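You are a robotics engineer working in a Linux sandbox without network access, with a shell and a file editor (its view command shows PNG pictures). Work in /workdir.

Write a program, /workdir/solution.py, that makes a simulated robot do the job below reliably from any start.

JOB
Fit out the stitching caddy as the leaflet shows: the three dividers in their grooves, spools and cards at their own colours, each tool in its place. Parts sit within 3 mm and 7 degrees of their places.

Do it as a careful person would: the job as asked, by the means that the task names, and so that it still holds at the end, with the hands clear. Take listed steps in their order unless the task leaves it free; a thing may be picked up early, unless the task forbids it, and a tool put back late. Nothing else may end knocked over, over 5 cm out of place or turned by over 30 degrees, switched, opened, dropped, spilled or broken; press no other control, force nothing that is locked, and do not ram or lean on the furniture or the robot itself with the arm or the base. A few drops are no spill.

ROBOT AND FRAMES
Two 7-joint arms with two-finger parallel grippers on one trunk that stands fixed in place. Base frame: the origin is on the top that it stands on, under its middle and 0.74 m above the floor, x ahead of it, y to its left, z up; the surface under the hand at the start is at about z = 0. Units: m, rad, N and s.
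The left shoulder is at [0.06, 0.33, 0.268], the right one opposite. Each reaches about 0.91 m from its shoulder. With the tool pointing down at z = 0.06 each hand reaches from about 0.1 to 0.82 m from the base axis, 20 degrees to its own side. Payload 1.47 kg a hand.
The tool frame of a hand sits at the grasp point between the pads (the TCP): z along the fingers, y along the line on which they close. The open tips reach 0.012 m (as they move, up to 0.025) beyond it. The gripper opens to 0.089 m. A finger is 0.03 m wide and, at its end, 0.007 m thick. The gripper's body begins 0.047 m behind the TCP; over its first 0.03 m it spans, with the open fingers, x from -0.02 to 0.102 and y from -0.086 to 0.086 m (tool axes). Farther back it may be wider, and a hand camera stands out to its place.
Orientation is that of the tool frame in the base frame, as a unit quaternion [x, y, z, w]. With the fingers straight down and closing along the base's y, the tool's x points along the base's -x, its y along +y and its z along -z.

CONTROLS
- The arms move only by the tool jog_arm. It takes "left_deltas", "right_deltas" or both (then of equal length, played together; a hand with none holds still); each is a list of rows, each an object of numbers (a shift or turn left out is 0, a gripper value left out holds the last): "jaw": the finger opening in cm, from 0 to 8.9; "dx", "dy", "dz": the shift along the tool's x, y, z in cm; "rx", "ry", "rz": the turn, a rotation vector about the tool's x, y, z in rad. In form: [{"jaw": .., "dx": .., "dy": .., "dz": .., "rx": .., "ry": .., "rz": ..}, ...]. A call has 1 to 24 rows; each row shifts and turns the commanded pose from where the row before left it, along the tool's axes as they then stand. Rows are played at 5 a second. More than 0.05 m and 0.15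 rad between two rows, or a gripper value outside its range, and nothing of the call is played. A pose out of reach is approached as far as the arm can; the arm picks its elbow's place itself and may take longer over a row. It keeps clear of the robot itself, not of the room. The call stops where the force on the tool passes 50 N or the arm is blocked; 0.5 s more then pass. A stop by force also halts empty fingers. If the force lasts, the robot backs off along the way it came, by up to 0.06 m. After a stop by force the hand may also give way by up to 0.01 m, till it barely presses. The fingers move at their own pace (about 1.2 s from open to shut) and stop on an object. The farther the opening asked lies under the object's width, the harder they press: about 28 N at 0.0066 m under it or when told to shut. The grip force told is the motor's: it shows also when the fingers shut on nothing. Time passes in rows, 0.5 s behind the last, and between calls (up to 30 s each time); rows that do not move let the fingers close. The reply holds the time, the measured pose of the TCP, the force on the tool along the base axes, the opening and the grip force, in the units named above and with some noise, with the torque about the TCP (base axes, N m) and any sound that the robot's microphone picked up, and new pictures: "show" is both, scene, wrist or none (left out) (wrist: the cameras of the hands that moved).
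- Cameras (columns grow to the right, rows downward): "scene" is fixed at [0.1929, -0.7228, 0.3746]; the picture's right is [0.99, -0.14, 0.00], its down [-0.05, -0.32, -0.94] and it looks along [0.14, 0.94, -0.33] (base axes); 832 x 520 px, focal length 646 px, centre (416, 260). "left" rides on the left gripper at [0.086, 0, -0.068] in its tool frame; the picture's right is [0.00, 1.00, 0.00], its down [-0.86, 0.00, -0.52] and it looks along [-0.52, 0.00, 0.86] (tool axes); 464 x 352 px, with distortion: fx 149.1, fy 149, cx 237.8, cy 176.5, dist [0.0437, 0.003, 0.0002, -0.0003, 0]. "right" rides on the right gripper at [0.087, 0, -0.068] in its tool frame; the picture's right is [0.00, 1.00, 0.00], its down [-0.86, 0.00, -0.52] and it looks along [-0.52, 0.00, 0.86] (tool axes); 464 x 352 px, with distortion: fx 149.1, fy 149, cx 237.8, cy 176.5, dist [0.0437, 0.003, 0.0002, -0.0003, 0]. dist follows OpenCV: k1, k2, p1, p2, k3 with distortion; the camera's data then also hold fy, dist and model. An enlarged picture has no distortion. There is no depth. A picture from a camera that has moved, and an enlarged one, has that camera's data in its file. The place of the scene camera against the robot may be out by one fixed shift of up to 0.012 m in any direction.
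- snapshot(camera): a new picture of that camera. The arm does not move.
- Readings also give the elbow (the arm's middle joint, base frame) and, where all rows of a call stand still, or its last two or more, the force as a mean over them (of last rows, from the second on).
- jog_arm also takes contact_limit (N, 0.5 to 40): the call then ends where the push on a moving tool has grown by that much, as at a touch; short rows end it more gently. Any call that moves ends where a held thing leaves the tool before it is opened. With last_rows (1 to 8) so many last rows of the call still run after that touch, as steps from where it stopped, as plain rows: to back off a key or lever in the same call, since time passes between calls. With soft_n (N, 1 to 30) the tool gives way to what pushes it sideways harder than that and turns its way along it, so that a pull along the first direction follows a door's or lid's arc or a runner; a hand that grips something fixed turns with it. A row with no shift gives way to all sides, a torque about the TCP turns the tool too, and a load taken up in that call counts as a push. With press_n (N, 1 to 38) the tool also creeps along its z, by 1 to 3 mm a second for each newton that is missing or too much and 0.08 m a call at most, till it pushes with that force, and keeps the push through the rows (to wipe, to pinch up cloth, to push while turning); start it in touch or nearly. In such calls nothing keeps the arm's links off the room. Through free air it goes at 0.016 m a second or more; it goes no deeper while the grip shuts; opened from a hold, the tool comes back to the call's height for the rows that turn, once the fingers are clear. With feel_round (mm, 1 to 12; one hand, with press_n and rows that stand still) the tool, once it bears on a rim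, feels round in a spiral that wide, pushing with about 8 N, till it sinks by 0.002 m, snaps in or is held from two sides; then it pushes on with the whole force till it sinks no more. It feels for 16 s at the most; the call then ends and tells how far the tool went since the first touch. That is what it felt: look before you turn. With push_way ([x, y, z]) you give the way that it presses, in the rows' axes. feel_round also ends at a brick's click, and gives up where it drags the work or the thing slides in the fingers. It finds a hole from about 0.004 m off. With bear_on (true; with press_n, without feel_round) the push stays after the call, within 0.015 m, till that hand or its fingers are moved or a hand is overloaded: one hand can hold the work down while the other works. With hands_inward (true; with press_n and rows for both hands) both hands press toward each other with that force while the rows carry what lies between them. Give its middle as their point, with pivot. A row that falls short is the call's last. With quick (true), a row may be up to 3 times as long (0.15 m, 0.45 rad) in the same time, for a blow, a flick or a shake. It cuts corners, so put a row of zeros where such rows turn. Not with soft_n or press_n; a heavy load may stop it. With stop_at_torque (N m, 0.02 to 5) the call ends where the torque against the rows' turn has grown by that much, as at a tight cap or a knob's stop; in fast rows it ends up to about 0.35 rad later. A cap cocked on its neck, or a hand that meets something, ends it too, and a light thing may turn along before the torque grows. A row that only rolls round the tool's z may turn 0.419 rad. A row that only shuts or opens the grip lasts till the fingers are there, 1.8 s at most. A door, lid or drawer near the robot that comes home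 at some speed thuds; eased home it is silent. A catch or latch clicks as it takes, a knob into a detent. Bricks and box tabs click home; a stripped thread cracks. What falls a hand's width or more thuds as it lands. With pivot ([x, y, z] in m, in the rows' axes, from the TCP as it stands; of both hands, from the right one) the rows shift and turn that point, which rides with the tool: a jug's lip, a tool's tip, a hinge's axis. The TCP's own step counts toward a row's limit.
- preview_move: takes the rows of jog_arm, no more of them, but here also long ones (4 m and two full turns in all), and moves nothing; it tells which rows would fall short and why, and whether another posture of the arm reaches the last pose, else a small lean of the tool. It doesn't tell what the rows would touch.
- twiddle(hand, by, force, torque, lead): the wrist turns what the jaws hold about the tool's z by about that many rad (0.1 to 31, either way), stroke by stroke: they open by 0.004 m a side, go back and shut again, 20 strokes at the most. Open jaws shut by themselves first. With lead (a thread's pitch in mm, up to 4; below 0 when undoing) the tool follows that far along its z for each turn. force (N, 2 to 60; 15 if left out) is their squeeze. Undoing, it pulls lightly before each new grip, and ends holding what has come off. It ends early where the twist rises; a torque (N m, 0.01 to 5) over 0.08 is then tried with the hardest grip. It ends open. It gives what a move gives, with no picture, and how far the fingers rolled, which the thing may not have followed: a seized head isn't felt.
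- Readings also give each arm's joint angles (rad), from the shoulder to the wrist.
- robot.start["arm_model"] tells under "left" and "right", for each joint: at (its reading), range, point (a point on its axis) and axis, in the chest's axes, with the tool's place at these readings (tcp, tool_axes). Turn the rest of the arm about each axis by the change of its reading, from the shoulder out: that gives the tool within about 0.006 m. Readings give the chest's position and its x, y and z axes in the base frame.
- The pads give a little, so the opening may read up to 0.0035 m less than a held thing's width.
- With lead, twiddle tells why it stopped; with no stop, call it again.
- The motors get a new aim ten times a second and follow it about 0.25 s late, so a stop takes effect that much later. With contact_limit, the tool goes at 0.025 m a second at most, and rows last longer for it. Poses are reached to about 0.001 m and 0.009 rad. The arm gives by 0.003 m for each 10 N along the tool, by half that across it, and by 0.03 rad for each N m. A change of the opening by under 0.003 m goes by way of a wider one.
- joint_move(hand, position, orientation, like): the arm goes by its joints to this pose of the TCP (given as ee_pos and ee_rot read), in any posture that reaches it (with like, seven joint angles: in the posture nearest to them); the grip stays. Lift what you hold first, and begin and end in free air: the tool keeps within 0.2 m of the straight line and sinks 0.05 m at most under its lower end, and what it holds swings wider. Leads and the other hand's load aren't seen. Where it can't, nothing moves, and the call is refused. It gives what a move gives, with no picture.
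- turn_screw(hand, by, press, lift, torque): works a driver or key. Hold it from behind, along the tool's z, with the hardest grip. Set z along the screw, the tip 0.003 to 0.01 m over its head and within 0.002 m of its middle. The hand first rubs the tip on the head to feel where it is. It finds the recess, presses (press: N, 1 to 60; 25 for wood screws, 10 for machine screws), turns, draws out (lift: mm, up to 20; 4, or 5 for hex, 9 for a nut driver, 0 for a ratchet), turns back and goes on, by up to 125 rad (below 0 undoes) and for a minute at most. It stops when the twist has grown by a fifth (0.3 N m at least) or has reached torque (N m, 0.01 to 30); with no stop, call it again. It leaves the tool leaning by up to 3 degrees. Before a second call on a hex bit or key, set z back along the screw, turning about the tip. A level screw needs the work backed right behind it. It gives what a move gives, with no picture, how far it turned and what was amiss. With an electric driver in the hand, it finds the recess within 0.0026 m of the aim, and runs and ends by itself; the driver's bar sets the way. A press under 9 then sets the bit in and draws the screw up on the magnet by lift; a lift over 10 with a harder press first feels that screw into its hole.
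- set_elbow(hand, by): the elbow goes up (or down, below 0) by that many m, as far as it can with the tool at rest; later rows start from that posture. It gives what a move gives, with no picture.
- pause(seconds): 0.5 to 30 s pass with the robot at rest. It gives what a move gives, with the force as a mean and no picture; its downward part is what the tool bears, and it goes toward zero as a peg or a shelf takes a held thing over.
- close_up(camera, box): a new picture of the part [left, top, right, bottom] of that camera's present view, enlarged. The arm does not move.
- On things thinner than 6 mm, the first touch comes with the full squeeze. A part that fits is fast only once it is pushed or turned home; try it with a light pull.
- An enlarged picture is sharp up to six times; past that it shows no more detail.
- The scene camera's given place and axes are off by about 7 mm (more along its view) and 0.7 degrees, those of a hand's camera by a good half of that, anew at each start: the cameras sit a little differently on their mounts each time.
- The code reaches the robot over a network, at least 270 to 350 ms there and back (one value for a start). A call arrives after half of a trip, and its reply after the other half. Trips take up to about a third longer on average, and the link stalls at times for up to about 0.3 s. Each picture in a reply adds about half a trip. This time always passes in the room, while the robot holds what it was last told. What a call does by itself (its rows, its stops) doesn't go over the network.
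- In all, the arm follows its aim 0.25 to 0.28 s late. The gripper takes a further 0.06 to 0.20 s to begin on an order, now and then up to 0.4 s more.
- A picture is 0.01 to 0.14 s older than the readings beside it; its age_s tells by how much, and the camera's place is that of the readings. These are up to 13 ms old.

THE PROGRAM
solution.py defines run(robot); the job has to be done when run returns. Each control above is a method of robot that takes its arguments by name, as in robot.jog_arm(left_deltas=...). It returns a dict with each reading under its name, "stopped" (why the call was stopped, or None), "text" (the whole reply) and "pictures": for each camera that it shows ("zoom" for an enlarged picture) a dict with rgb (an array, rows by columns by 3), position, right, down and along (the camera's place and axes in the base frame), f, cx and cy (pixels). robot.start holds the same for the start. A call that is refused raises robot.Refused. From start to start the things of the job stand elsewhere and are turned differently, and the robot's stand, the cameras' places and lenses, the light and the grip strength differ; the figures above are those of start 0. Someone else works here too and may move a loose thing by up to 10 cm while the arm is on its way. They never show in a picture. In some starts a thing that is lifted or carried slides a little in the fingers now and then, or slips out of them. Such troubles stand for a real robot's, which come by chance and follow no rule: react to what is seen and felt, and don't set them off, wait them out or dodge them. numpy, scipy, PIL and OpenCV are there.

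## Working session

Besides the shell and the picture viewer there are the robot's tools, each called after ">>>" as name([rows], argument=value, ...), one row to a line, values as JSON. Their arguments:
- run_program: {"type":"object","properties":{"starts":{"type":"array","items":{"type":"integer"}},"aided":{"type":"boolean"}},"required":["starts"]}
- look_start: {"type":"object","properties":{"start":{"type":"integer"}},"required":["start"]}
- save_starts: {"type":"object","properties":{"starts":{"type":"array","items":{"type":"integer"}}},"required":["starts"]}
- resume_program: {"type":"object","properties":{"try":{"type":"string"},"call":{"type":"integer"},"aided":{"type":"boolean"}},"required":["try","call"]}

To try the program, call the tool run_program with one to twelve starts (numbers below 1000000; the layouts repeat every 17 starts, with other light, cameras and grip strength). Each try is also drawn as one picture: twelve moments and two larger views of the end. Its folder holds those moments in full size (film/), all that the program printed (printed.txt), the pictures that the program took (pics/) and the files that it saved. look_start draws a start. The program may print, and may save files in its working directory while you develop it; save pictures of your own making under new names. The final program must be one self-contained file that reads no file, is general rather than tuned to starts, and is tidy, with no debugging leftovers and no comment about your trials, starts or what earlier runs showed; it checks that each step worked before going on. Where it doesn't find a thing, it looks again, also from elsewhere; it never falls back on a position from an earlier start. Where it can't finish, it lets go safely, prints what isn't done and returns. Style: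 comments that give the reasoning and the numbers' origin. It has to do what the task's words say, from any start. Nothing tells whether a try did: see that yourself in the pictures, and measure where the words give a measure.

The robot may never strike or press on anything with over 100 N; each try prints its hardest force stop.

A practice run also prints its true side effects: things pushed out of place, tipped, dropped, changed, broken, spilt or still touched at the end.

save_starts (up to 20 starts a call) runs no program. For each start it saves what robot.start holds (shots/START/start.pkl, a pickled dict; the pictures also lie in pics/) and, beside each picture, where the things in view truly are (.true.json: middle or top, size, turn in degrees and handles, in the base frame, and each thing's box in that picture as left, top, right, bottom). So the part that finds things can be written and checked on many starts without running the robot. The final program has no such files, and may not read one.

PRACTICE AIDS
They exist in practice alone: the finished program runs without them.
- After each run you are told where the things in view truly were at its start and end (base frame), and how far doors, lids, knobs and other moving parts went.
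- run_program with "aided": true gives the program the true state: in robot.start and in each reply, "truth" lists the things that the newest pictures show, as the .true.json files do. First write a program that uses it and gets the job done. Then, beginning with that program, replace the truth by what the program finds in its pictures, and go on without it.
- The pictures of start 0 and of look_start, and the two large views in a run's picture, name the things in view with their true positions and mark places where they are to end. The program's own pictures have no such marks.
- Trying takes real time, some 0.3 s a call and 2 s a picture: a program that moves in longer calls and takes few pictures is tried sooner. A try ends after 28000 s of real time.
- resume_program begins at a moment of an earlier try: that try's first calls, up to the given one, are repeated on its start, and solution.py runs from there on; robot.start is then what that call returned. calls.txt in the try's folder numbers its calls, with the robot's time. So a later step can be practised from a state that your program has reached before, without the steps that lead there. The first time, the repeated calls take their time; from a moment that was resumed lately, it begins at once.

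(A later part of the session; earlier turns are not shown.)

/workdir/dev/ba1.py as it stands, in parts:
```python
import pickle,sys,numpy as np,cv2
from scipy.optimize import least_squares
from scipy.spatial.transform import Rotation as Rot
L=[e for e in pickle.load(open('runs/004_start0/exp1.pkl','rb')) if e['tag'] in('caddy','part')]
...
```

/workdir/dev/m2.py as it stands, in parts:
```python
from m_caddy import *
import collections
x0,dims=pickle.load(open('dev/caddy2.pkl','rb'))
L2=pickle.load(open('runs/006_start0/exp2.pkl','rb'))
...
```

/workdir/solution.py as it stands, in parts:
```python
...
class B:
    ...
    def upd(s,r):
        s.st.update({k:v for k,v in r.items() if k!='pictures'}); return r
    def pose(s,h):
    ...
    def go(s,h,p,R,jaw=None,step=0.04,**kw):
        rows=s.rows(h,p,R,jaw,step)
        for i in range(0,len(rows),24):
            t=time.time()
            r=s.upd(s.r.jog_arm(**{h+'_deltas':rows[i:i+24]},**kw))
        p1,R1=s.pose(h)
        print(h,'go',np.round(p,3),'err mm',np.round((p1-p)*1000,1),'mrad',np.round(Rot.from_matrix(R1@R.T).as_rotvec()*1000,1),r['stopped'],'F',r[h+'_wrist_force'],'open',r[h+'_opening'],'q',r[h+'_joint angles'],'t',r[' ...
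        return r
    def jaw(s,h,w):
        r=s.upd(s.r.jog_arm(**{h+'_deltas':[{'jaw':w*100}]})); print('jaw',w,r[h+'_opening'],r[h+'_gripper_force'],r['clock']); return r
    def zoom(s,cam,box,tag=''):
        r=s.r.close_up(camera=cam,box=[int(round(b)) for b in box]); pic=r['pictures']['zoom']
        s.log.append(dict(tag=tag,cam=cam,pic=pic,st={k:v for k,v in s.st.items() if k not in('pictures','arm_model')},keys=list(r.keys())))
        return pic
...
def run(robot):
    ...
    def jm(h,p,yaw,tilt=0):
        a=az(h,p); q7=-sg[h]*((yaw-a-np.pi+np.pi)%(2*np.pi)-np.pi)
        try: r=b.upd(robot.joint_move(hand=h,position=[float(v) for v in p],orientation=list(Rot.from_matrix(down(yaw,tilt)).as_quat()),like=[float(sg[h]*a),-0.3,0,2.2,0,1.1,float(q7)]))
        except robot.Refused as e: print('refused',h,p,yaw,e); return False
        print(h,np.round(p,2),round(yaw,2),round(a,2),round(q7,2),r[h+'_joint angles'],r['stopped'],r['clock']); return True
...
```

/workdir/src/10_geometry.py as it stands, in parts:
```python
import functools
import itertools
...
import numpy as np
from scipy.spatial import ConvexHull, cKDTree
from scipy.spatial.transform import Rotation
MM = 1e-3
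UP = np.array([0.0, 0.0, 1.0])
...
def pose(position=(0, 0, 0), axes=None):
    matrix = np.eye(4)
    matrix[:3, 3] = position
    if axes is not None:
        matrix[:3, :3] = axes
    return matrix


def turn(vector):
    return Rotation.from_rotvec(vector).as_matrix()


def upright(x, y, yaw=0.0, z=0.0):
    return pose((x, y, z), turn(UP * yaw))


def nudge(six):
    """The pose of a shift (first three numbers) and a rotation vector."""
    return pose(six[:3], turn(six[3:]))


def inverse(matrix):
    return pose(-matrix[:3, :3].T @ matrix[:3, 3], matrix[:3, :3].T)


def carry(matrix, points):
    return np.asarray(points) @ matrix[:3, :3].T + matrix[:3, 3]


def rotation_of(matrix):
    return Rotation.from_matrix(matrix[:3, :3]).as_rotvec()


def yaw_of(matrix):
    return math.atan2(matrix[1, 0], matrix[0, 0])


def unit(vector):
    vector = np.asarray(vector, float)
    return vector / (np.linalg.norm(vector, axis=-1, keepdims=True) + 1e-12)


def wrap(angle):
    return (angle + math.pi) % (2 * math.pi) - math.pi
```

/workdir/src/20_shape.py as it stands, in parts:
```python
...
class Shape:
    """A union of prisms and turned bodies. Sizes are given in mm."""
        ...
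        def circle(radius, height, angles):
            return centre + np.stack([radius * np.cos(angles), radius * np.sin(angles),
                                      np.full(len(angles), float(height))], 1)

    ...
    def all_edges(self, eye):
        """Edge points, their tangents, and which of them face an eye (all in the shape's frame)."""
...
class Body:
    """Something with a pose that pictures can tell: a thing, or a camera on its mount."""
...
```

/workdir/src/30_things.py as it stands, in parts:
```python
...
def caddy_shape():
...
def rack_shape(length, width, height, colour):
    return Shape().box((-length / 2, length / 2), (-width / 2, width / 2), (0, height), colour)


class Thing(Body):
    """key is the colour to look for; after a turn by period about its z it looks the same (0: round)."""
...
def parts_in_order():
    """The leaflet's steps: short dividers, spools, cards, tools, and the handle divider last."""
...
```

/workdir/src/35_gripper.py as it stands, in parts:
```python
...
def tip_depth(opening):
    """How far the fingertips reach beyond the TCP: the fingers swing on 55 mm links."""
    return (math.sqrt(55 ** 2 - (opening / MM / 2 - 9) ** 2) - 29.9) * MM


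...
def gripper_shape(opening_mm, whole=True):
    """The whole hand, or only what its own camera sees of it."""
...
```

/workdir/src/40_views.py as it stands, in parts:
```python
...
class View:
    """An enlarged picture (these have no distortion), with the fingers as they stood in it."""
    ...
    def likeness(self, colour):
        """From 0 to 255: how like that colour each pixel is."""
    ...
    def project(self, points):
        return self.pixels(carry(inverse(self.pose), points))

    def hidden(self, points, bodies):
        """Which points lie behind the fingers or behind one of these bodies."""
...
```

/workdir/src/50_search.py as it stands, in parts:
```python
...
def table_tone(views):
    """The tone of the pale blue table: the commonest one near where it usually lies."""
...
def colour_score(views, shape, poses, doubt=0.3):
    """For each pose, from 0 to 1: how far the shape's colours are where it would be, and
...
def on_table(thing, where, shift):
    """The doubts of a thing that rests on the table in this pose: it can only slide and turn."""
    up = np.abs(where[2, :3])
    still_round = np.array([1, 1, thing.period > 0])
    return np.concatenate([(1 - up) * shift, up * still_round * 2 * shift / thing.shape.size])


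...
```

```bash
cd /workdir && cat > src/60_hand.py <<'E'


# ---------------------------------------------------------------------------
# An arm with its gripper and camera.
# ---------------------------------------------------------------------------

class Setback(Exception):
    """A step did not come out as it should."""


DOWN = np.diag([1.0, -1.0, -1.0])


def pointing_down(position, heading, lean=0.0):
    """A tool pose. heading is the side that the camera is on; a lean above 0 raises the camera."""
    return pose(position, turn(UP * heading) @ DOWN @ turn([0, lean, 0]))


def heading_of(tool):
    _, _, z, w = Rotation.from_matrix(tool[:3, :3] @ DOWN).as_quat()
    return 2 * math.atan2(z, w)


def shifted(where, shift):
    return pose(shift) @ where


def between(a, b, share):
    return pose(a[:3, 3] + share * (b[:3, 3] - a[:3, 3]), a[:3, :3] @ turn(share * rotation_of(inverse(a) @ b)))


class Hand:
    def __init__(self, robot, side):
        self.robot, self.side = robot, side
        self.sign = 1 if side == "left" else -1
        self.shoulder = np.array([0.06, 0.33 * self.sign])
        self.lens = robot.start["pictures"][side]
        self.camera = Body(where=np.eye(4))    # how the camera sits off its told place
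        self.reading = robot.start
        self.trim = np.eye(4)                  # from the tool's reading to its pose by the camera's place
        self.parked = False
        self.part = self.in_hand = None        # what it holds, and that part's pose in the tool frame

    # -- readings

    def read(self, name):
        return self.reading[f"{self.side}_{name}"]

    @property
    def tool_reading(self):
        return pose(self.read("ee_pos"), Rotation.from_quat(self.read("ee_rot")).as_matrix())

    @property
    def tool(self):
        return self.tool_reading @ self.trim

    def note(self, reply):
        self.reading, self.parked = reply, False
        if self.part:
            self.part.pose = self.tool @ self.in_hand

    # -- ways

    def polar(self, tool):
        """Bearing and distance from the shoulder, and the heading against that bearing. The last
        wrist joint follows that heading and cannot pass half a turn."""
        offset = tool[:2, 3] - self.shoulder
        bearing = math.atan2(offset[1], offset[0])
        return np.array([bearing, np.linalg.norm(offset), wrap(heading_of(tool) - bearing)])

    def route(self, start, end):
        """Poses from start to end round the shoulder, so that the arm need not fold or unwind."""
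        a, b = self.polar(start), self.polar(end)
        unturned = [upright(0, 0, -heading_of(tool)) @ tool for tool in (start, end)]
        count = min(5, 1 + int(max(abs(b[0] - a[0]) / 0.35, abs(b[2] - a[2]) / 1.2)))
        poses = []
        for share in np.arange(1, count + 1) / count:
            bearing, distance, heading = a + share * (b - a)
            step = upright(0, 0, bearing + heading) @ between(*unturned, share)
            step[:2, 3] = self.shoulder + distance * np.array([math.cos(bearing), math.sin(bearing)])
            poses.append(step)
        return poses

    def strain(self, tool):
        """How awkward a tool pose is for this arm. The wrist, 0.25 m behind the TCP, can be
        from 0.17 to 0.71 m from the shoulder's axis."""
        _, distance, heading = self.polar(tool @ pose((0, 0, -0.25)))
        if not 0.165 < distance < 0.715 or abs(heading) > 2.8:
            return math.inf
        return (max(0.26 - distance, 0) / 0.1) ** 2 + (max(distance - 0.55, 0) / 0.12) ** 2 + (heading / 2.4) ** 4

    def rows(self, poses, step, turn_step):
        rows, last = [], self.tool
        for target in poses:
            count = math.ceil(max(np.linalg.norm(target[:3, 3] - last[:3, 3]) / step,
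                                  np.linalg.norm(rotation_of(inverse(last) @ target)) / turn_step, 1e-3))
            stops = [between(last, target, k / count) for k in range(count + 1)]
            for a, b in zip(stops, stops[1:]):
                change = inverse(a) @ b
                numbers = [*(change[:3, 3] * 100), *rotation_of(change)]
                rows.append(dict(zip(("dx", "dy", "dz", "rx", "ry", "rz"), map(float, numbers))))
            last = target
        return rows

    def reaches(self, poses):
        try:
            reply = self.robot.preview_move(**{f"{self.side}_deltas": self.rows(poses, 2.0, 3.0)})
        except self.robot.Refused:
            return False
        return "fall short" not in reply["text"]

    # -- moves

    def jog(self, rows, **options):
        self.note(self.robot.jog_arm(**{f"{self.side}_deltas": rows}, **options))
        return not self.reading["stopped"]

    def move(self, *poses, touch=None):
        """Go through these poses; False if the move was stopped. With touch (N), slowly and by feel."""
        if touch:
            rows, options = self.rows(poses, 0.003, 0.03), {"contact_limit": touch}
        else:
            rows, options = self.rows(poses, *((0.02, 0.09) if self.part else (0.04, 0.14))), {}
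        return all(self.jog(rows[k:k + 24], **options) for k in range(0, len(rows), 24))

    def swing(self, tool):
        """Go by the joints, high over the table, into the plain posture with the elbow up."""
        bearing, _, heading = self.polar(tool)
        target = tool @ inverse(self.trim)
        try:
            self.note(self.robot.joint_move(
                hand=self.side, position=target[:3, 3].tolist(),
                orientation=Rotation.from_matrix(target[:3, :3]).as_quat().tolist(),
                like=[float(-self.sign * bearing), -0.3, 0.0, 2.2, 0.0, 1.1, float(self.sign * heading)]))
        except self.robot.Refused:
            return False
        return not self.reading["stopped"]

    def rise(self, height):
        if self.tool[2, 3] < height - 0.002:
            self.move(shifted(self.tool, UP * (height - self.tool[2, 3])))

    def station(self, bearing, distance, height):
        spot = self.shoulder + distance * np.array([math.cos(bearing), math.sin(bearing)])
        return pointing_down((*spot, height), bearing)

    def park(self):
        if not self.parked:
            self.rise(0.22)
            self.parked = self.swing(self.station(self.sign * 0.95, 0.33, 0.33))

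    def set_jaw(self, opening):
        return self.jog([{"jaw": float(np.clip(opening, 0, WIDE_OPEN) * 100)}])

    # -- pictures

    def zoom(self, box):
        picture = self.robot.close_up(camera=self.side, box=[int(round(b)) for b in box])["pictures"]["zoom"]
        view = View(picture, self.camera)
        tool = view.told @ inverse(CAMERA_SEAT)
        view.fingers = Body(gripper_shape(round(self.read("opening") / MM), False), tool)
        self.trim = inverse(self.tool_reading) @ tool
        if self.part:
            self.part.pose = tool @ self.in_hand
        return view

    def look(self, points):
        """An enlarged picture that takes in these points, as far as the camera sees them."""
        lens = self.lens
        size = np.array(lens["rgb"].shape[1::-1])
        local = carry(inverse(self.tool @ CAMERA_SEAT @ self.camera.pose), points)
        flat = local[:, :2] / np.maximum(local[:, 2:], 0.02)
        square = (flat ** 2).sum(1, keepdims=True)
        pixels = flat * (1 + lens["dist"][0] * square + lens["dist"][1] * square ** 2) * lens["f"]
        pixels = np.clip(pixels + (lens["cx"], lens["cy"]), 0, size)
        # Past six times an enlargement shows no more.
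        half = size / 2 * np.clip((np.ptp(pixels, axis=0) / size).max(), 1 / 6, 0.8)
        middle = np.clip((pixels.min(0) + pixels.max(0)) / 2, half, size - half)
        return self.zoom([*(middle - half), *(middle + half)])

    def look_all_round(self):
        """Four pictures that cover the view down to the palm."""
        return [self.zoom([x, y, x + 200, y + 152]) for x in (38, 238) for y in (0, 140)]


def box_round(centre, half):
    return centre + np.array(list(itertools.product(SIDES, repeat=3))) * half
E
cat > src/70_scene.py <<'E'


# ---------------------------------------------------------------------------
# What is where, and where there is room for a hand.
# ---------------------------------------------------------------------------

# Where the hands look down from, as (hand, x, y, heading): from the front first, and if
# something is still missing, from the other side and farther out.
SURVEYS = [
    [("right", 0.39, -0.25, 0), ("left", 0.39, 0.25, 0), ("left", 0.39, 0.5, 0), ("right", 0.39, 0.0, 0)],
    [("left", 0.3, 0.68, 2.6), ("right", 0.3, -0.1, 2.6), ("right", 0.3, -0.68, -2.6), ("left", 0.3, 0.1, -2.6)],
    [("left", 0.3, 0.62, 0.3), ("right", 0.3, 0.05, 0.6), ("right", 0.3, -0.5, -0.3), ("left", 0.3, 0.1, -0.6)],
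]
SURVEY_HEIGHT = 0.31
UPRIGHT = [np.eye(4)]


class Scene:
    def __init__(self, robot):
        self.hands = {side: Hand(robot, side) for side in ("left", "right")}
        self.caddy = Thing("caddy", caddy_shape(), "purple", 2 * math.pi)
        self.divider_rack = Thing("divider rack", rack_shape(321, 68, 8.8, "birch"), "birch", math.pi)
        self.card_rack = Thing("card rack", rack_shape(124, 72, 10, "pine"), "pine", math.pi)
        # The post between the arms: its foot and bracket, and the pole above them.
        self.post = Thing("post", Shape().box((-65, 58), (-46, 46), (0, 125), "black")
                          .box((-40, 0), (-20, 20), (125, 450), "black"), None, 0)
        self.post.pose = np.eye(4)
        self.parts = parts_in_order()
        self.views = []
        self.surveys = itertools.cycle(SURVEYS)

    def known(self, *but):
        things = [self.caddy, self.divider_rack, self.card_rack, self.post, *self.parts]
        return [thing for thing in things if thing.pose is not None and thing not in but]

    def other(self, hand):
        return self.hands["right" if hand.side == "left" else "left"]

    def update_seated(self):
        for part in self.parts:
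            if part.seated:
                part.pose = self.caddy.pose @ part.seat

    # -- the first look

    def survey(self):
        views = []
        for hand in self.hands.values():
            hand.rise(0.25)
            hand.set_jaw(WIDE_OPEN)
        for side, x, y, heading in next(self.surveys):
            if self.hands[side].swing(pointing_down((x, y, SURVEY_HEIGHT), heading)):
                views += self.hands[side].look_all_round()
        self.views += views
        return views

    def within_reach(self, spots):
        near_caddy = self.caddy.pose is None or np.linalg.norm(spots - self.caddy.pose[:2, 3], axis=1) < 0.55
        return (spots[:, 0] > -0.04) & (spots[:, 0] < 0.66) & near_caddy

    def locate(self, thing, views, least, rests=UPRIGHT, allowed=None):
        """Take the likeliest pose of a thing, if it has at least this merit."""
        found = search(views, thing, rests, allowed or self.within_reach, self.known(thing, self.post))
        if found and found[0][0] > least:
            thing.pose = found[0][1]
        return thing.pose is not None

    def take_stock(self):
        """Find the caddy, set the cameras right on it, and find all else."""
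        for _ in SURVEYS:
            self.survey()
            for hand in self.hands.values():
                own = [view for view in self.views if view.camera is hand.camera]
                hand.camera.table = table_tone(own or self.views)
            if self.locate(self.caddy, self.views, 0.06):
                break
        else:
            raise Setback("the caddy is nowhere to be seen")
        for hand in sorted(self.hands.values(), key=lambda hand: hand.polar(self.caddy.pose)[1]):
            self.calibrate(hand)
        self.locate(self.card_rack, self.views, 0.3)
        if self.locate(self.divider_rack, self.views, 0.3):
            self.locate_dividers()
        for part in self.parts:
            if part.key != "oak":
                self.locate(part, self.views, 0.12)
        for view in self.views:
            view.open_sight = self.open_sight(view)

    def locate_dividers(self):
        """Oak on birch shows no colour difference to speak of, so the dividers are looked for in
        the rack's slots: two short ones along one side, the long one along the other."""
        rack = self.divider_rack
        dividers = [part for part in self.parts if part.key == "oak"]
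        views = [view for view in self.views if view.project(rack.cloud)[1].any()]
        trials = []
        for way_round in (0, math.pi):
            for part, slot in zip(dividers, ((-0.083, -0.023), (0.083, -0.023), (0, 0.023))):
                part.pose = rack.pose @ upright(0, 0, way_round) @ upright(*slot)
            share = fit(views, dividers, {part: on_table(part, part.pose, MM) for part in dividers}, (1.5, 1), [rack])
            trials.append((share, [part.pose for part in dividers]))
        for part, where in zip(dividers, max(trials, key=lambda trial: trial[0])[1]):
            part.pose = where

    def calibrate(self, hand):
        """Find how a camera sits on its mount: the caddy has to stand in one and the same place
        from whichever side the hand looks at it."""
        caddy = self.caddy
        self.other(hand).park()
        bearing = hand.polar(caddy.pose)[0]
        hand.swing(hand.station(bearing, 0.35, SURVEY_HEIGHT))
        views, seen = [], []
        for side, height in ((-1.2, 0.18), (0, 0.2), (1.2, 0.18), (0.6, 0.3), (-0.6, 0.3)):
            if len(views) >= 3:
                break
            tool = pointing_down((*caddy.pose[:2, 3], height), bearing + side) @ pose((-0.025, 0, 0))
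            offset = tool[:2, 3] - hand.shoulder
            tool[:2, 3] = hand.shoulder + unit(offset) * np.clip(np.linalg.norm(offset), 0.23, 0.58)
            way = hand.route(hand.tool, tool)
            if hand.reaches(way) and hand.move(*way):
                view = hand.look(carry(caddy.pose, caddy.shape.corners))
                trial = Body(caddy.shape, caddy.pose)
                if lock_on([view], trial, (0.007, 0.007, 0.007, 0.012, 0.012, 0.03), tries=12) > GOOD_FIT:
                    views.append(view)
                    seen.append(inverse(view.pose) @ trial.pose)

        def misfit(x):
            corners = carry(caddy.pose @ upright(*x[6:]), caddy.shape.corners[:8])
            gaps = [carry(view.told @ nudge(x[:6]) @ where, caddy.shape.corners[:8]) - corners
                    for view, where in zip(views, seen)]
            return np.concatenate([np.ravel(gaps), 0.03 * x])

        x = least_squares(misfit, np.zeros(9)).x
        hand.camera.pose, caddy.pose = nudge(x[:6]), caddy.pose @ upright(*x[6:])
        # Views from one spot cannot tell a turn of the camera from one of the caddy; the survey's can.
        views += [view for view in self.views if view.camera is hand.camera and view.project(caddy.middle)[1]]
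        doubts = {caddy: on_table(caddy, caddy.pose, 0.003), hand.camera: [0.005] * 3 + [0.01] * 3}
        return fit(views, [caddy], doubts, (3, 2, 1.5, 1, 1, 0.7))

    # -- room

    def open_sight(self, view):
        """The pixels through which the sight runs on to the bare table or to a known thing."""
        mask = (view.likeness("table") > 90).astype(np.uint8)
        for thing in self.known(self.post):
            pixels = view.project(carry(thing.pose, thing.shape.corners))[0]
            cv2.fillConvexPoly(mask, cv2.convexHull(pixels.round().astype(np.int32)), 1)
        return cv2.morphologyEx(mask, cv2.MORPH_CLOSE, np.ones((7, 7), np.uint8)) & view.clear

    def unseen(self, points):
        """Which points no survey picture shows to be in free air: the leaflets and the things
        of other jobs may be there."""
        result = np.ones(points.shape[:-1], bool)
        for view in self.views:
            pixels, inside = view.project(points)
            column, row = np.moveaxis(np.where(inside[..., None], pixels, 0).astype(int), -1, 0)
            result &= ~(inside & (view.open_sight[row, column] > 0))
        return result

    def crowding(self, tools, opening, part, where):
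        """For each tool pose round a part that stands at where: 0 with room to spare, more where
        it is tight, and infinity where the hand would touch something."""
        gripper = gripper_shape(round(opening / MM))
        cloud = np.vstack([thing.cloud for thing in self.known(part)])
        cloud = cloud[np.linalg.norm(cloud[:, :2] - where[:2, 3], axis=1) < 0.25]
        own = carry(where, part.shape.cloud)
        costs = []
        for tool in tools:
            corners = carry(tool, gripper.corners)
            lowest = corners[:, 2].min()
            near = np.vstack([cloud[cloud[:, 2] > lowest - 0.008], [9, 9, 9]])
            room = gripper.distance(carry(inverse(tool), near)).min()
            if min(room, lowest, gripper.distance(carry(inverse(tool), own)).min()) < 1.5 * MM:
                costs.append(math.inf)
            else:
                costs.append(4 * max(1 - room / 0.008, 0) ** 2)
        probes = gripper.corners[gripper.corners[:, 2] > -0.12]
        return costs + 0.25 * self.unseen(np.array([carry(tool, probes) for tool in tools])).sum(1)

    def height_to_pass(self, points, *but):
        """How high the known things stand under these points."""
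        cloud = np.vstack([thing.cloud for thing in self.known(self.post, *but)])
        under = cKDTree(points[:, :2]).query(cloud[:, :2], distance_upper_bound=0.018)[0] < 1
        return cloud[under, 2].max(initial=0.0)
E
cat > src/80_job.py <<'E'


# ---------------------------------------------------------------------------
# The job: part by part, take it, carry it over, set it in, and check it.
# ---------------------------------------------------------------------------

BITE = 0.008          # the pads reach this far past the point at which they hold
JAW_TO_TAKE = 0.011   # opening beyond a part's width on the way down
JAW_TO_LEAVE = 0.007  # and when letting go in the caddy
TRAVEL = 0.135        # with the TCP this high the fingertips pass 25 mm over the fitted caddy
HOVER = 0.003         # a part is lined up with its foot this far over its holder

Plan = collections.namedtuple("Plan", "cost hand grip pick place")


def spins(part):
    """The turns about its own axis that leave a part as it is."""
    count = 2 if part.period else 24
    return [upright(0, 0, 2 * math.pi * k / count) for k in range(count)]


def grip_on(part, lean):
    """The tool's pose in the part's frame."""
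    return pointing_down(UP * part.hold, 0, lean) @ pose((0, 0, BITE - tip_depth(part.width)))


def at_height(tool, height):
    return shifted(tool, UP * (max(height, tool[2, 3]) - tool[2, 3]))


class Job:
    def __init__(self, robot):
        self.scene = Scene(robot)

    # -- planning

    def plans(self, part, lean):
        scene = self.scene
        grip, seat = grip_on(part, lean), scene.caddy.pose @ part.seat
        ends = []
        for where, gap in ((part.pose, JAW_TO_TAKE), (seat, JAW_TO_LEAVE)):
            tools = [where @ spin @ grip for spin in spins(part)]
            ends.append(list(zip(scene.crowding(tools, part.width + gap, part, where), tools)))
        result = []
        for hand in scene.hands.values():
            picks, places = (sorted(((cost + hand.strain(tool), tool) for cost, tool in end), key=lambda e: e[0])
                             for end in ends)
            for (pick_cost, pick), (place_cost, place) in itertools.product(picks[:6], places[:4]):
                turning = abs(hand.polar(pick)[2] - hand.polar(place)[2])
                cost = pick_cost + place_cost + 0.1 * turning + 4 * abs(lean)
                if cost < math.inf:
                    result.append(Plan(cost, hand, grip, pick, place))
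        return result

    def get_ready(self, hand, towards):
        self.scene.other(hand).park()
        hand.rise(0.2)
        hand.swing(hand.station(np.clip(hand.polar(towards)[0], -1.3, 1.3), 0.36, 0.24))

    def choose(self, part):
        """The easiest way to move the part that the arm can really go."""
        plans = sorted((plan for lean in (0, -0.3, 0.3, -0.55, 0.55) for plan in self.plans(part, lean)),
                       key=lambda plan: plan.cost)
        for hand in dict.fromkeys(plan.hand for plan in plans):
            self.get_ready(hand, part.pose)
            refused = set()
            for plan in plans:
                if plan.hand is not hand or id(plan.pick) in refused or id(plan.place) in refused:
                    continue
                over_pick, over_place = at_height(plan.pick, TRAVEL + 0.02), at_height(plan.place, TRAVEL + 0.02)
                way = hand.route(hand.tool, over_pick) + [plan.pick]
                if not hand.reaches(way):
                    refused.add(id(plan.pick))
                elif not hand.reaches(way + [over_pick] + hand.route(over_pick, over_place) + [plan.place]):
                    refused.add(id(plan.place))
                else:
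                    return plan
        raise Setback("no hand can take it there")

    # -- taking

    def pick(self, part, plan):
        hand, scene = plan.hand, self.scene
        grip = inverse(part.pose) @ plan.pick
        hand.set_jaw(part.width + JAW_TO_TAKE)
        over = at_height(plan.pick, TRAVEL)
        # A hand's camera lies in the plane of a flat part that it takes, so it looks from aside first.
        aside = min((over @ pose((0, s * 0.05, 0)) for s in SIDES), key=hand.strain)
        hand.move(*hand.route(hand.tool, aside))
        views = [hand.look(box_round(part.middle, np.ptp(part.cloud, axis=0) / 2 + 0.015))]
        self.confirm(part, views)
        top = part.cloud[:, 2].max()
        hand.move(at_height(part.pose @ grip, TRAVEL),
                  shifted(part.pose @ grip, UP * (top - part.hold + BITE + 0.012)))
        views.append(hand.look(box_round(part.middle, np.ptp(part.cloud, axis=0) / 2 + 0.01)))
        self.confirm(part, views)
        target = part.pose @ grip
        if not hand.move(at_height(target, hand.tool[2, 3]), target, touch=3):
            hand.rise(TRAVEL)
            raise Setback("the fingers met something on the way down")
        if np.linalg.norm(hand.tool[:3, 3] - target[:3, 3]) > 0.7 * MM:
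            hand.move(target, touch=3)
        hand.set_jaw(part.width - 0.008)
        if not -0.005 < hand.read("opening") - part.width < 0.002:
            hand.set_jaw(part.width + JAW_TO_TAKE)
            hand.rise(TRAVEL)
            raise Setback("the fingers did not close on it")
        # The pads centre and square the part; along them it stays as it stood.
        offset = inverse(hand.tool) @ part.pose @ grip
        hand.in_hand = nudge([offset[0, 3], 0, offset[2, 3], 0, rotation_of(offset)[1], 0]) @ inverse(grip)
        hand.part = part

    def confirm(self, part, views):
        share = lock_on(views, part, on_table(part, part.pose, 0.003), self.scene.known(part))
        if share < 0.55:
            raise Setback("it is not where it was")

    # -- carrying

    def carry_over(self, hand, place):
        part = hand.part
        way = [hand.tool] + hand.route(hand.tool, place)
        swept = np.vstack([carry(between(a, b, share) @ hand.in_hand, part.shape.cloud[::5])
                           for a, b in zip(way, way[1:]) for share in np.linspace(0, 1, 20)])
        hang = hand.tool[2, 3] - part.cloud[:, 2].min()
        height = self.scene.height_to_pass(swept, part) + 0.012 + hang
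        self.carefully(hand, shifted(hand.tool, UP * 0.014), touch=12)
        self.carefully(hand, at_height(hand.tool, height))
        self.carefully(hand, *hand.route(hand.tool, at_height(place, height)))

    def carefully(self, hand, *poses, touch=None):
        if not hand.move(*poses, touch=touch):
            raise Setback("stopped while carrying: " + hand.reading["stopped"])

    # -- setting in

    def sight(self, hand, doubt):
        """See the held part and the caddy in one picture, so that the camera's errors cancel."""
        part, scene = hand.part, self.scene
        seat = scene.caddy.pose @ part.seat
        view = hand.look(np.vstack([part.cloud, carry(seat, part.shape.cloud), box_round(seat[:3, 3], (0.04, 0.04, 0))]))
        caddy_share = lock_on([view], scene.caddy, on_table(scene.caddy, scene.caddy.pose, doubt),
                              scene.known(scene.caddy))
        scene.update_seated()
        slide = np.array([1, 0.5, 1, 10, 20, 10 * (part.period > 0)]) * MM
        part_share = lock_on([view], part, slide, scene.known(part))
        hand.in_hand = inverse(hand.tool) @ part.pose
        if caddy_share < 0.6:
            raise Setback("the caddy is not where it was")
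        if part_share < 0.5:
            raise Setback("it is not in the fingers as it was")

    def goal(self, hand, lift):
        """The tool pose that puts the held part this far over its seat, with the least turn."""
        part = hand.part
        seat = self.scene.caddy.pose @ part.seat
        spin = yaw_of(inverse(seat) @ part.pose)
        if part.period:
            spin = round(spin / part.period) * part.period
        return seat @ upright(0, 0, spin, lift) @ inverse(hand.in_hand)

    def miss(self, hand):
        """How far the held part's foot is off its seat: along, across, and up."""
        part = hand.part
        return (inverse(self.scene.caddy.pose @ part.seat) @ part.pose)[:3, 3]

    def set_in(self, hand):
        part = hand.part
        self.sight(hand, 0.003)
        for attempt in range(5):
            hover = self.goal(hand, part.entry + HOVER)
            self.carefully(hand, at_height(hover, hand.tool[2, 3]), hover, touch=4)
            for _ in range(4):
                self.sight(hand, 0.001)
                if np.linalg.norm(self.miss(hand)[:2]) < 0.45 * MM:
                    break
                self.carefully(hand, self.goal(hand, part.entry + HOVER), touch=4)
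            hand.move(shifted(hand.tool, -UP * (self.miss(hand)[2] + 0.001)), touch=4)
            if self.miss(hand)[2] < 0.002:
                return
            self.carefully(hand, shifted(hand.tool, UP * (part.entry + HOVER - self.miss(hand)[2])))
        raise Setback("it does not go in")

    def let_go(self, hand):
        part, hand.part = hand.part, None
        hand.set_jaw(part.width + JAW_TO_LEAVE)
        hand.move(shifted(hand.tool, UP * (part.cloud[:, 2].max() - part.pose[2, 3] - part.hold + BITE + 0.01)), touch=4)
        hand.rise(TRAVEL)

    def check(self, hand, part):
        scene = self.scene
        view = hand.look(np.vstack([part.cloud, box_round(part.pose[:3, 3], (0.04, 0.04, 0))]))
        lock_on([view], scene.caddy, on_table(scene.caddy, scene.caddy.pose, 0.001), scene.known(scene.caddy))
        part.seated = True
        scene.update_seated()
        share = lock_on([view], part, [MM, MM, MM, 0.03, 0.03, 0.01 * (part.period > 0)], scene.known(part))
        off = inverse(scene.caddy.pose @ part.seat) @ part.pose
        print(f"{part.name}: in place, {np.linalg.norm(off[:3, 3]) / MM:.1f} mm and "
              f"{math.degrees(np.linalg.norm(rotation_of(off))):.1f} degrees off, fit {share:.2f}")

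    def fit_in(self, part):
        plan = self.choose(part)
        self.pick(part, plan)
        self.carry_over(plan.hand, plan.place)
        self.set_in(plan.hand)
        self.let_go(plan.hand)
        self.check(plan.hand, part)

    def run(self):
        self.scene.take_stock()
        for part in self.scene.parts:
            self.fit_in(part)
        for hand in self.scene.hands.values():
            hand.park()


def run(robot):
    try:
        Job(robot).run()
    except Setback as setback:
        print("not done:", setback)
E
python3 - <<'E'
s=open('/workdir/src/10_geometry.py').read().replace('import functools','import collections\nimport functools').replace('from scipy.spatial import Con','from scipy.optimize import least_squares\nfrom scipy.spatial import Con'); open('/workdir/src/10_geometry.py','w').write(s)
E
cat > dev/hooks.py <<'E'


# ======================= development hooks (not part of the program) =======================
import pickle as _pk, time as _time, traceback as _tb, os as _os, builtins as _bi
_LOG=open('log.txt','w'); _REC=[]; _N=[0]; _T0=_time.process_time()
def _log(*a): _LOG.write(f'[{len(_REC)}] '+' '.join(str(x) for x in a)+'\n'); _LOG.flush()
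def print(*a,**k): _log('PRINT',*a); (_bi.print(*a,**k) if not _QUIET or 'in place' not in str(a[0]) else None)
_QUIET=True
def _r(x,n=1,k=1000): return np.round(np.asarray(x,float)*k,n).tolist()
def _p(P): return f'{_r(P[:3,3])} rot {_r(np.degrees(rotation_of(P)),1,1)}'
class _Rec:
    def __init__(s,robot): s._r=robot; s.start=robot.start; s.Refused=robot.Refused
    def __getattr__(s,name):
        def call(**kw):
            try: r=getattr(s._r,name)(**kw)
            except s.Refused as e: _REC.append((name,kw,('refused',str(e)))); _log(name,'REFUSED',str(e)[:200]); raise
            c={k:v for k,v in r.items() if k not in('pictures','arm_model')}
            c['pictures']={k:{**p,'rgb':cv2.imencode('.png',np.asarray(p['rgb']))[1]} for k,p in (r.get('pictures') or {}).items()}
            _REC.append((name,kw,c))
            if name in('jog_arm','joint_move'):
                h=kw.get('hand') or ('left' if 'left_deltas' in kw else 'right')
                _log(name[:3],h[0],len(kw.get(h+'_deltas',[])),{k:v for k,v in kw.items() if k in('contact_limit','press_n','soft_n','feel_round')} or '','t',r['clock'],_r(r[h+'_ee_pos']),'F',r[h+'_wrist_force'],'o',_r(r[h+'_opening']),r[h+'_gripper_force'],'q7',r[h+'_joint angles'][6],('STOP '+r['stopped'][:150]) if r['stopped'] else '',('SOUND '+str(r['sound'])) if r.get('sound') else '')
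            elif name=='preview_move' and 'fall short' in r['text']: _log('preview',r['text'][:230].replace('\n',' '))
            return r
        return call
def _overlay(v,bodies,others,text):
    im=cv2.resize(v.rgb,None,fx=1.5,fy=1.5,interpolation=cv2.INTER_CUBIC)
    for b in bodies:
        P,_,sh=b.shape.all_edges(carry(inverse(b.pose),v.pose[:3,3])); P=carry(b.pose,P[sh]); px,ins=v.project(P)
        k=np.flatnonzero(ins); k=k[~v.hidden(P[k],{*bodies,*others})]
        for u in px[k]: cv2.circle(im,tuple(np.round(((u+0.5)*1.5-0.5)*8).astype(int)),7,(0,255,255),-1,cv2.LINE_AA,3)
    cv2.putText(im,text,(4,16),0,0.55,(255,0,0),2); return im
_lock=lock_on
def lock_on(views,thing,doubt,others=(),tries=4,**kw):
    P=thing.pose.copy(); q=_lock(views,thing,doubt,others,tries,**kw)
    if tries>1:
        name=getattr(thing,'name','trial'); _N[0]+=1
        _log(f'  fit#{_N[0]}',name,f'q={q:.2f}',f'col={colour_score(views,thing.shape,thing.pose[None],0.05)[0]:.2f}','moved',_p(inverse(P)@thing.pose))
        _os.makedirs('ov',exist_ok=True); cv2.imwrite(f'ov/{_N[0]:03d}.jpg',_overlay(views[-1],[thing],others,f'{_N[0]} {name} {q:.2f}')[:,:,::-1])
    return q
_search=search
def search(views,thing,*a,**k):
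    r=_search(views,thing,*a,**k); _log('  search',thing.name,len(views),[(round(float(m),2),_r(p[:3,3],0),round(float(p[2,2]),1)) for m,p in r[:4]]); return r
def _wrap(cls,name,after=None,before=None):
    f=getattr(cls,name)
    def g(self,*a,**k):
        if before: before(self,*a,**k)
        r=f(self,*a,**k)
        if after: after(self,r,*a,**k)
        return r
    setattr(cls,name,g)
_wrap(Scene,'calibrate',lambda s,r,h:_log('CAL',h.side,r,_p(h.camera.pose),'caddy',_p(s.caddy.pose)))
_wrap(Job,'choose',lambda s,r,p,*a:_log('PLAN',p.name,r.hand.side,round(r.cost,2),'pick',_r(r.pick[:3,3],0),_r(r.hand.polar(r.pick),2,1),'place',_r(r.place[:3,3],0),_r(r.hand.polar(r.place),2,1),'z',_r(r.pick[:3,2],2,1),_r(r.place[:3,2],2,1)),before=lambda s,p,*a:_log('=====',p.name,'cpu',round(_time.process_time()-_T0)))
_wrap(Job,'sight',lambda s,r,h,*a:_log('  miss',_r(s.miss(h),2),'in hand',_p(h.in_hand@pose(axes=DOWN))))
_run=run
def run(robot):
    try: _run(_Rec(robot))
    except Exception: _log(_tb.format_exc()); _bi.print(_tb.format_exc()[-900:])
    finally:
        st={k:v for k,v in robot.start.items()}
        _pk.dump((st,_REC),open('rec.pkl','wb')); _log('END cpu',round(_time.process_time()-_T0))
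E
cat > dev/build.sh <<'E'
#!/bin/bash
cd /workdir
if [ "$1" = final ]; then cat src/*.py > solution.py; else cat src/*.py dev/hooks.py > solution.py; fi
python3 -m pyflakes solution.py 2>/dev/null; python3 -m py_compile solution.py && wc -l solution.py; rm -rf __pycache__
E
chmod +x dev/build.sh; dev/build.sh
```

```text
1404 solution.py
```

>>> run_program(starts=[0])

```text
start 0: the program ran to its end; ended at 245 s after 140 calls; force stops 0; side effects: none; picture: runs/010_start0/film.png
truly, at the start (base frame, m): stitching caddy middle [0.317, 0.055, 0.021], turned -84.0 degrees; handle divider middle [0.476, 0.03, 0.037], turned -90.0 degrees; short divider middle [0.43, 0.113, 0.014], turned -90.0 degrees; short divider middle [0.43, -0.053, 0.014], turned -90.0 degrees; silk spool middle [0.299, 0.33, 0.02], turned 86.0 degrees; silk spool middle [0.168, 0.26, 0.02], turned 158.0 degrees; silk spool middle [0.229, 0.229, 0.02], turned 137.0 degrees; silk spool middle [0.308, 0.257, 0.02], turned 162.0 degrees; floss card middle [0.259, -0.203, 0.023], turned -90.0 degrees; floss card middle [0.259, -0.157, 0.023], turned -90.0 degrees; floss card middle [0.331, -0.203, 0.023], turned -90.0 degrees; floss card middle [0.331, -0.157, 0.023], turned -90.0 degrees; barrel pincushion middle [0.449, 0.222, 0.024], turned 96.0 degrees; needle case middle [0.363, -0.246, 0.034], turned -77.0 degrees; steel thimble middle [0.222, -0.247, 0.011], turned -178.0 degrees; caddy leaflet middle [0.629, 0.011, 0.133], turned -89.0 degrees
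truly, at the end (base frame, m): stitching caddy middle [0.317, 0.055, 0.021], turned -84.0 degrees; handle divider middle [0.476, 0.03, 0.037], turned -90.0 degrees; short divider middle [0.314, 0.093, 0.022], turned 6.0 degrees; short divider middle [0.321, 0.018, 0.022], turned 6.0 degrees; silk spool middle [0.299, 0.33, 0.02], turned 86.0 degrees; silk spool middle [0.168, 0.26, 0.02], turned 158.0 degrees; silk spool middle [0.229, 0.229, 0.02], turned 137.0 degrees; silk spool middle [0.254, 0.326, 0.02], turned 155.0 degrees; floss card middle [0.259, -0.203, 0.023], turned -90.0 degrees; floss card middle [0.259, -0.157, 0.023], turned -90.0 degrees; floss card middle [0.331, -0.203, 0.023], turned -90.0 degrees; floss card middle [0.331, -0.157, 0.023], turned -90.0 degrees; barrel pincushion middle [0.449, 0.222, 0.024], turned 96.0 degrees; needle case middle [0.363, -0.246, 0.034], turned -77.0 degrees; steel thimble middle [0.222, -0.247, 0.011], turned -178.0 degrees; folded t-shirt middle [0.345, 0.516, 0.03], turned -89.0 degrees
not done: it is not where it was
```

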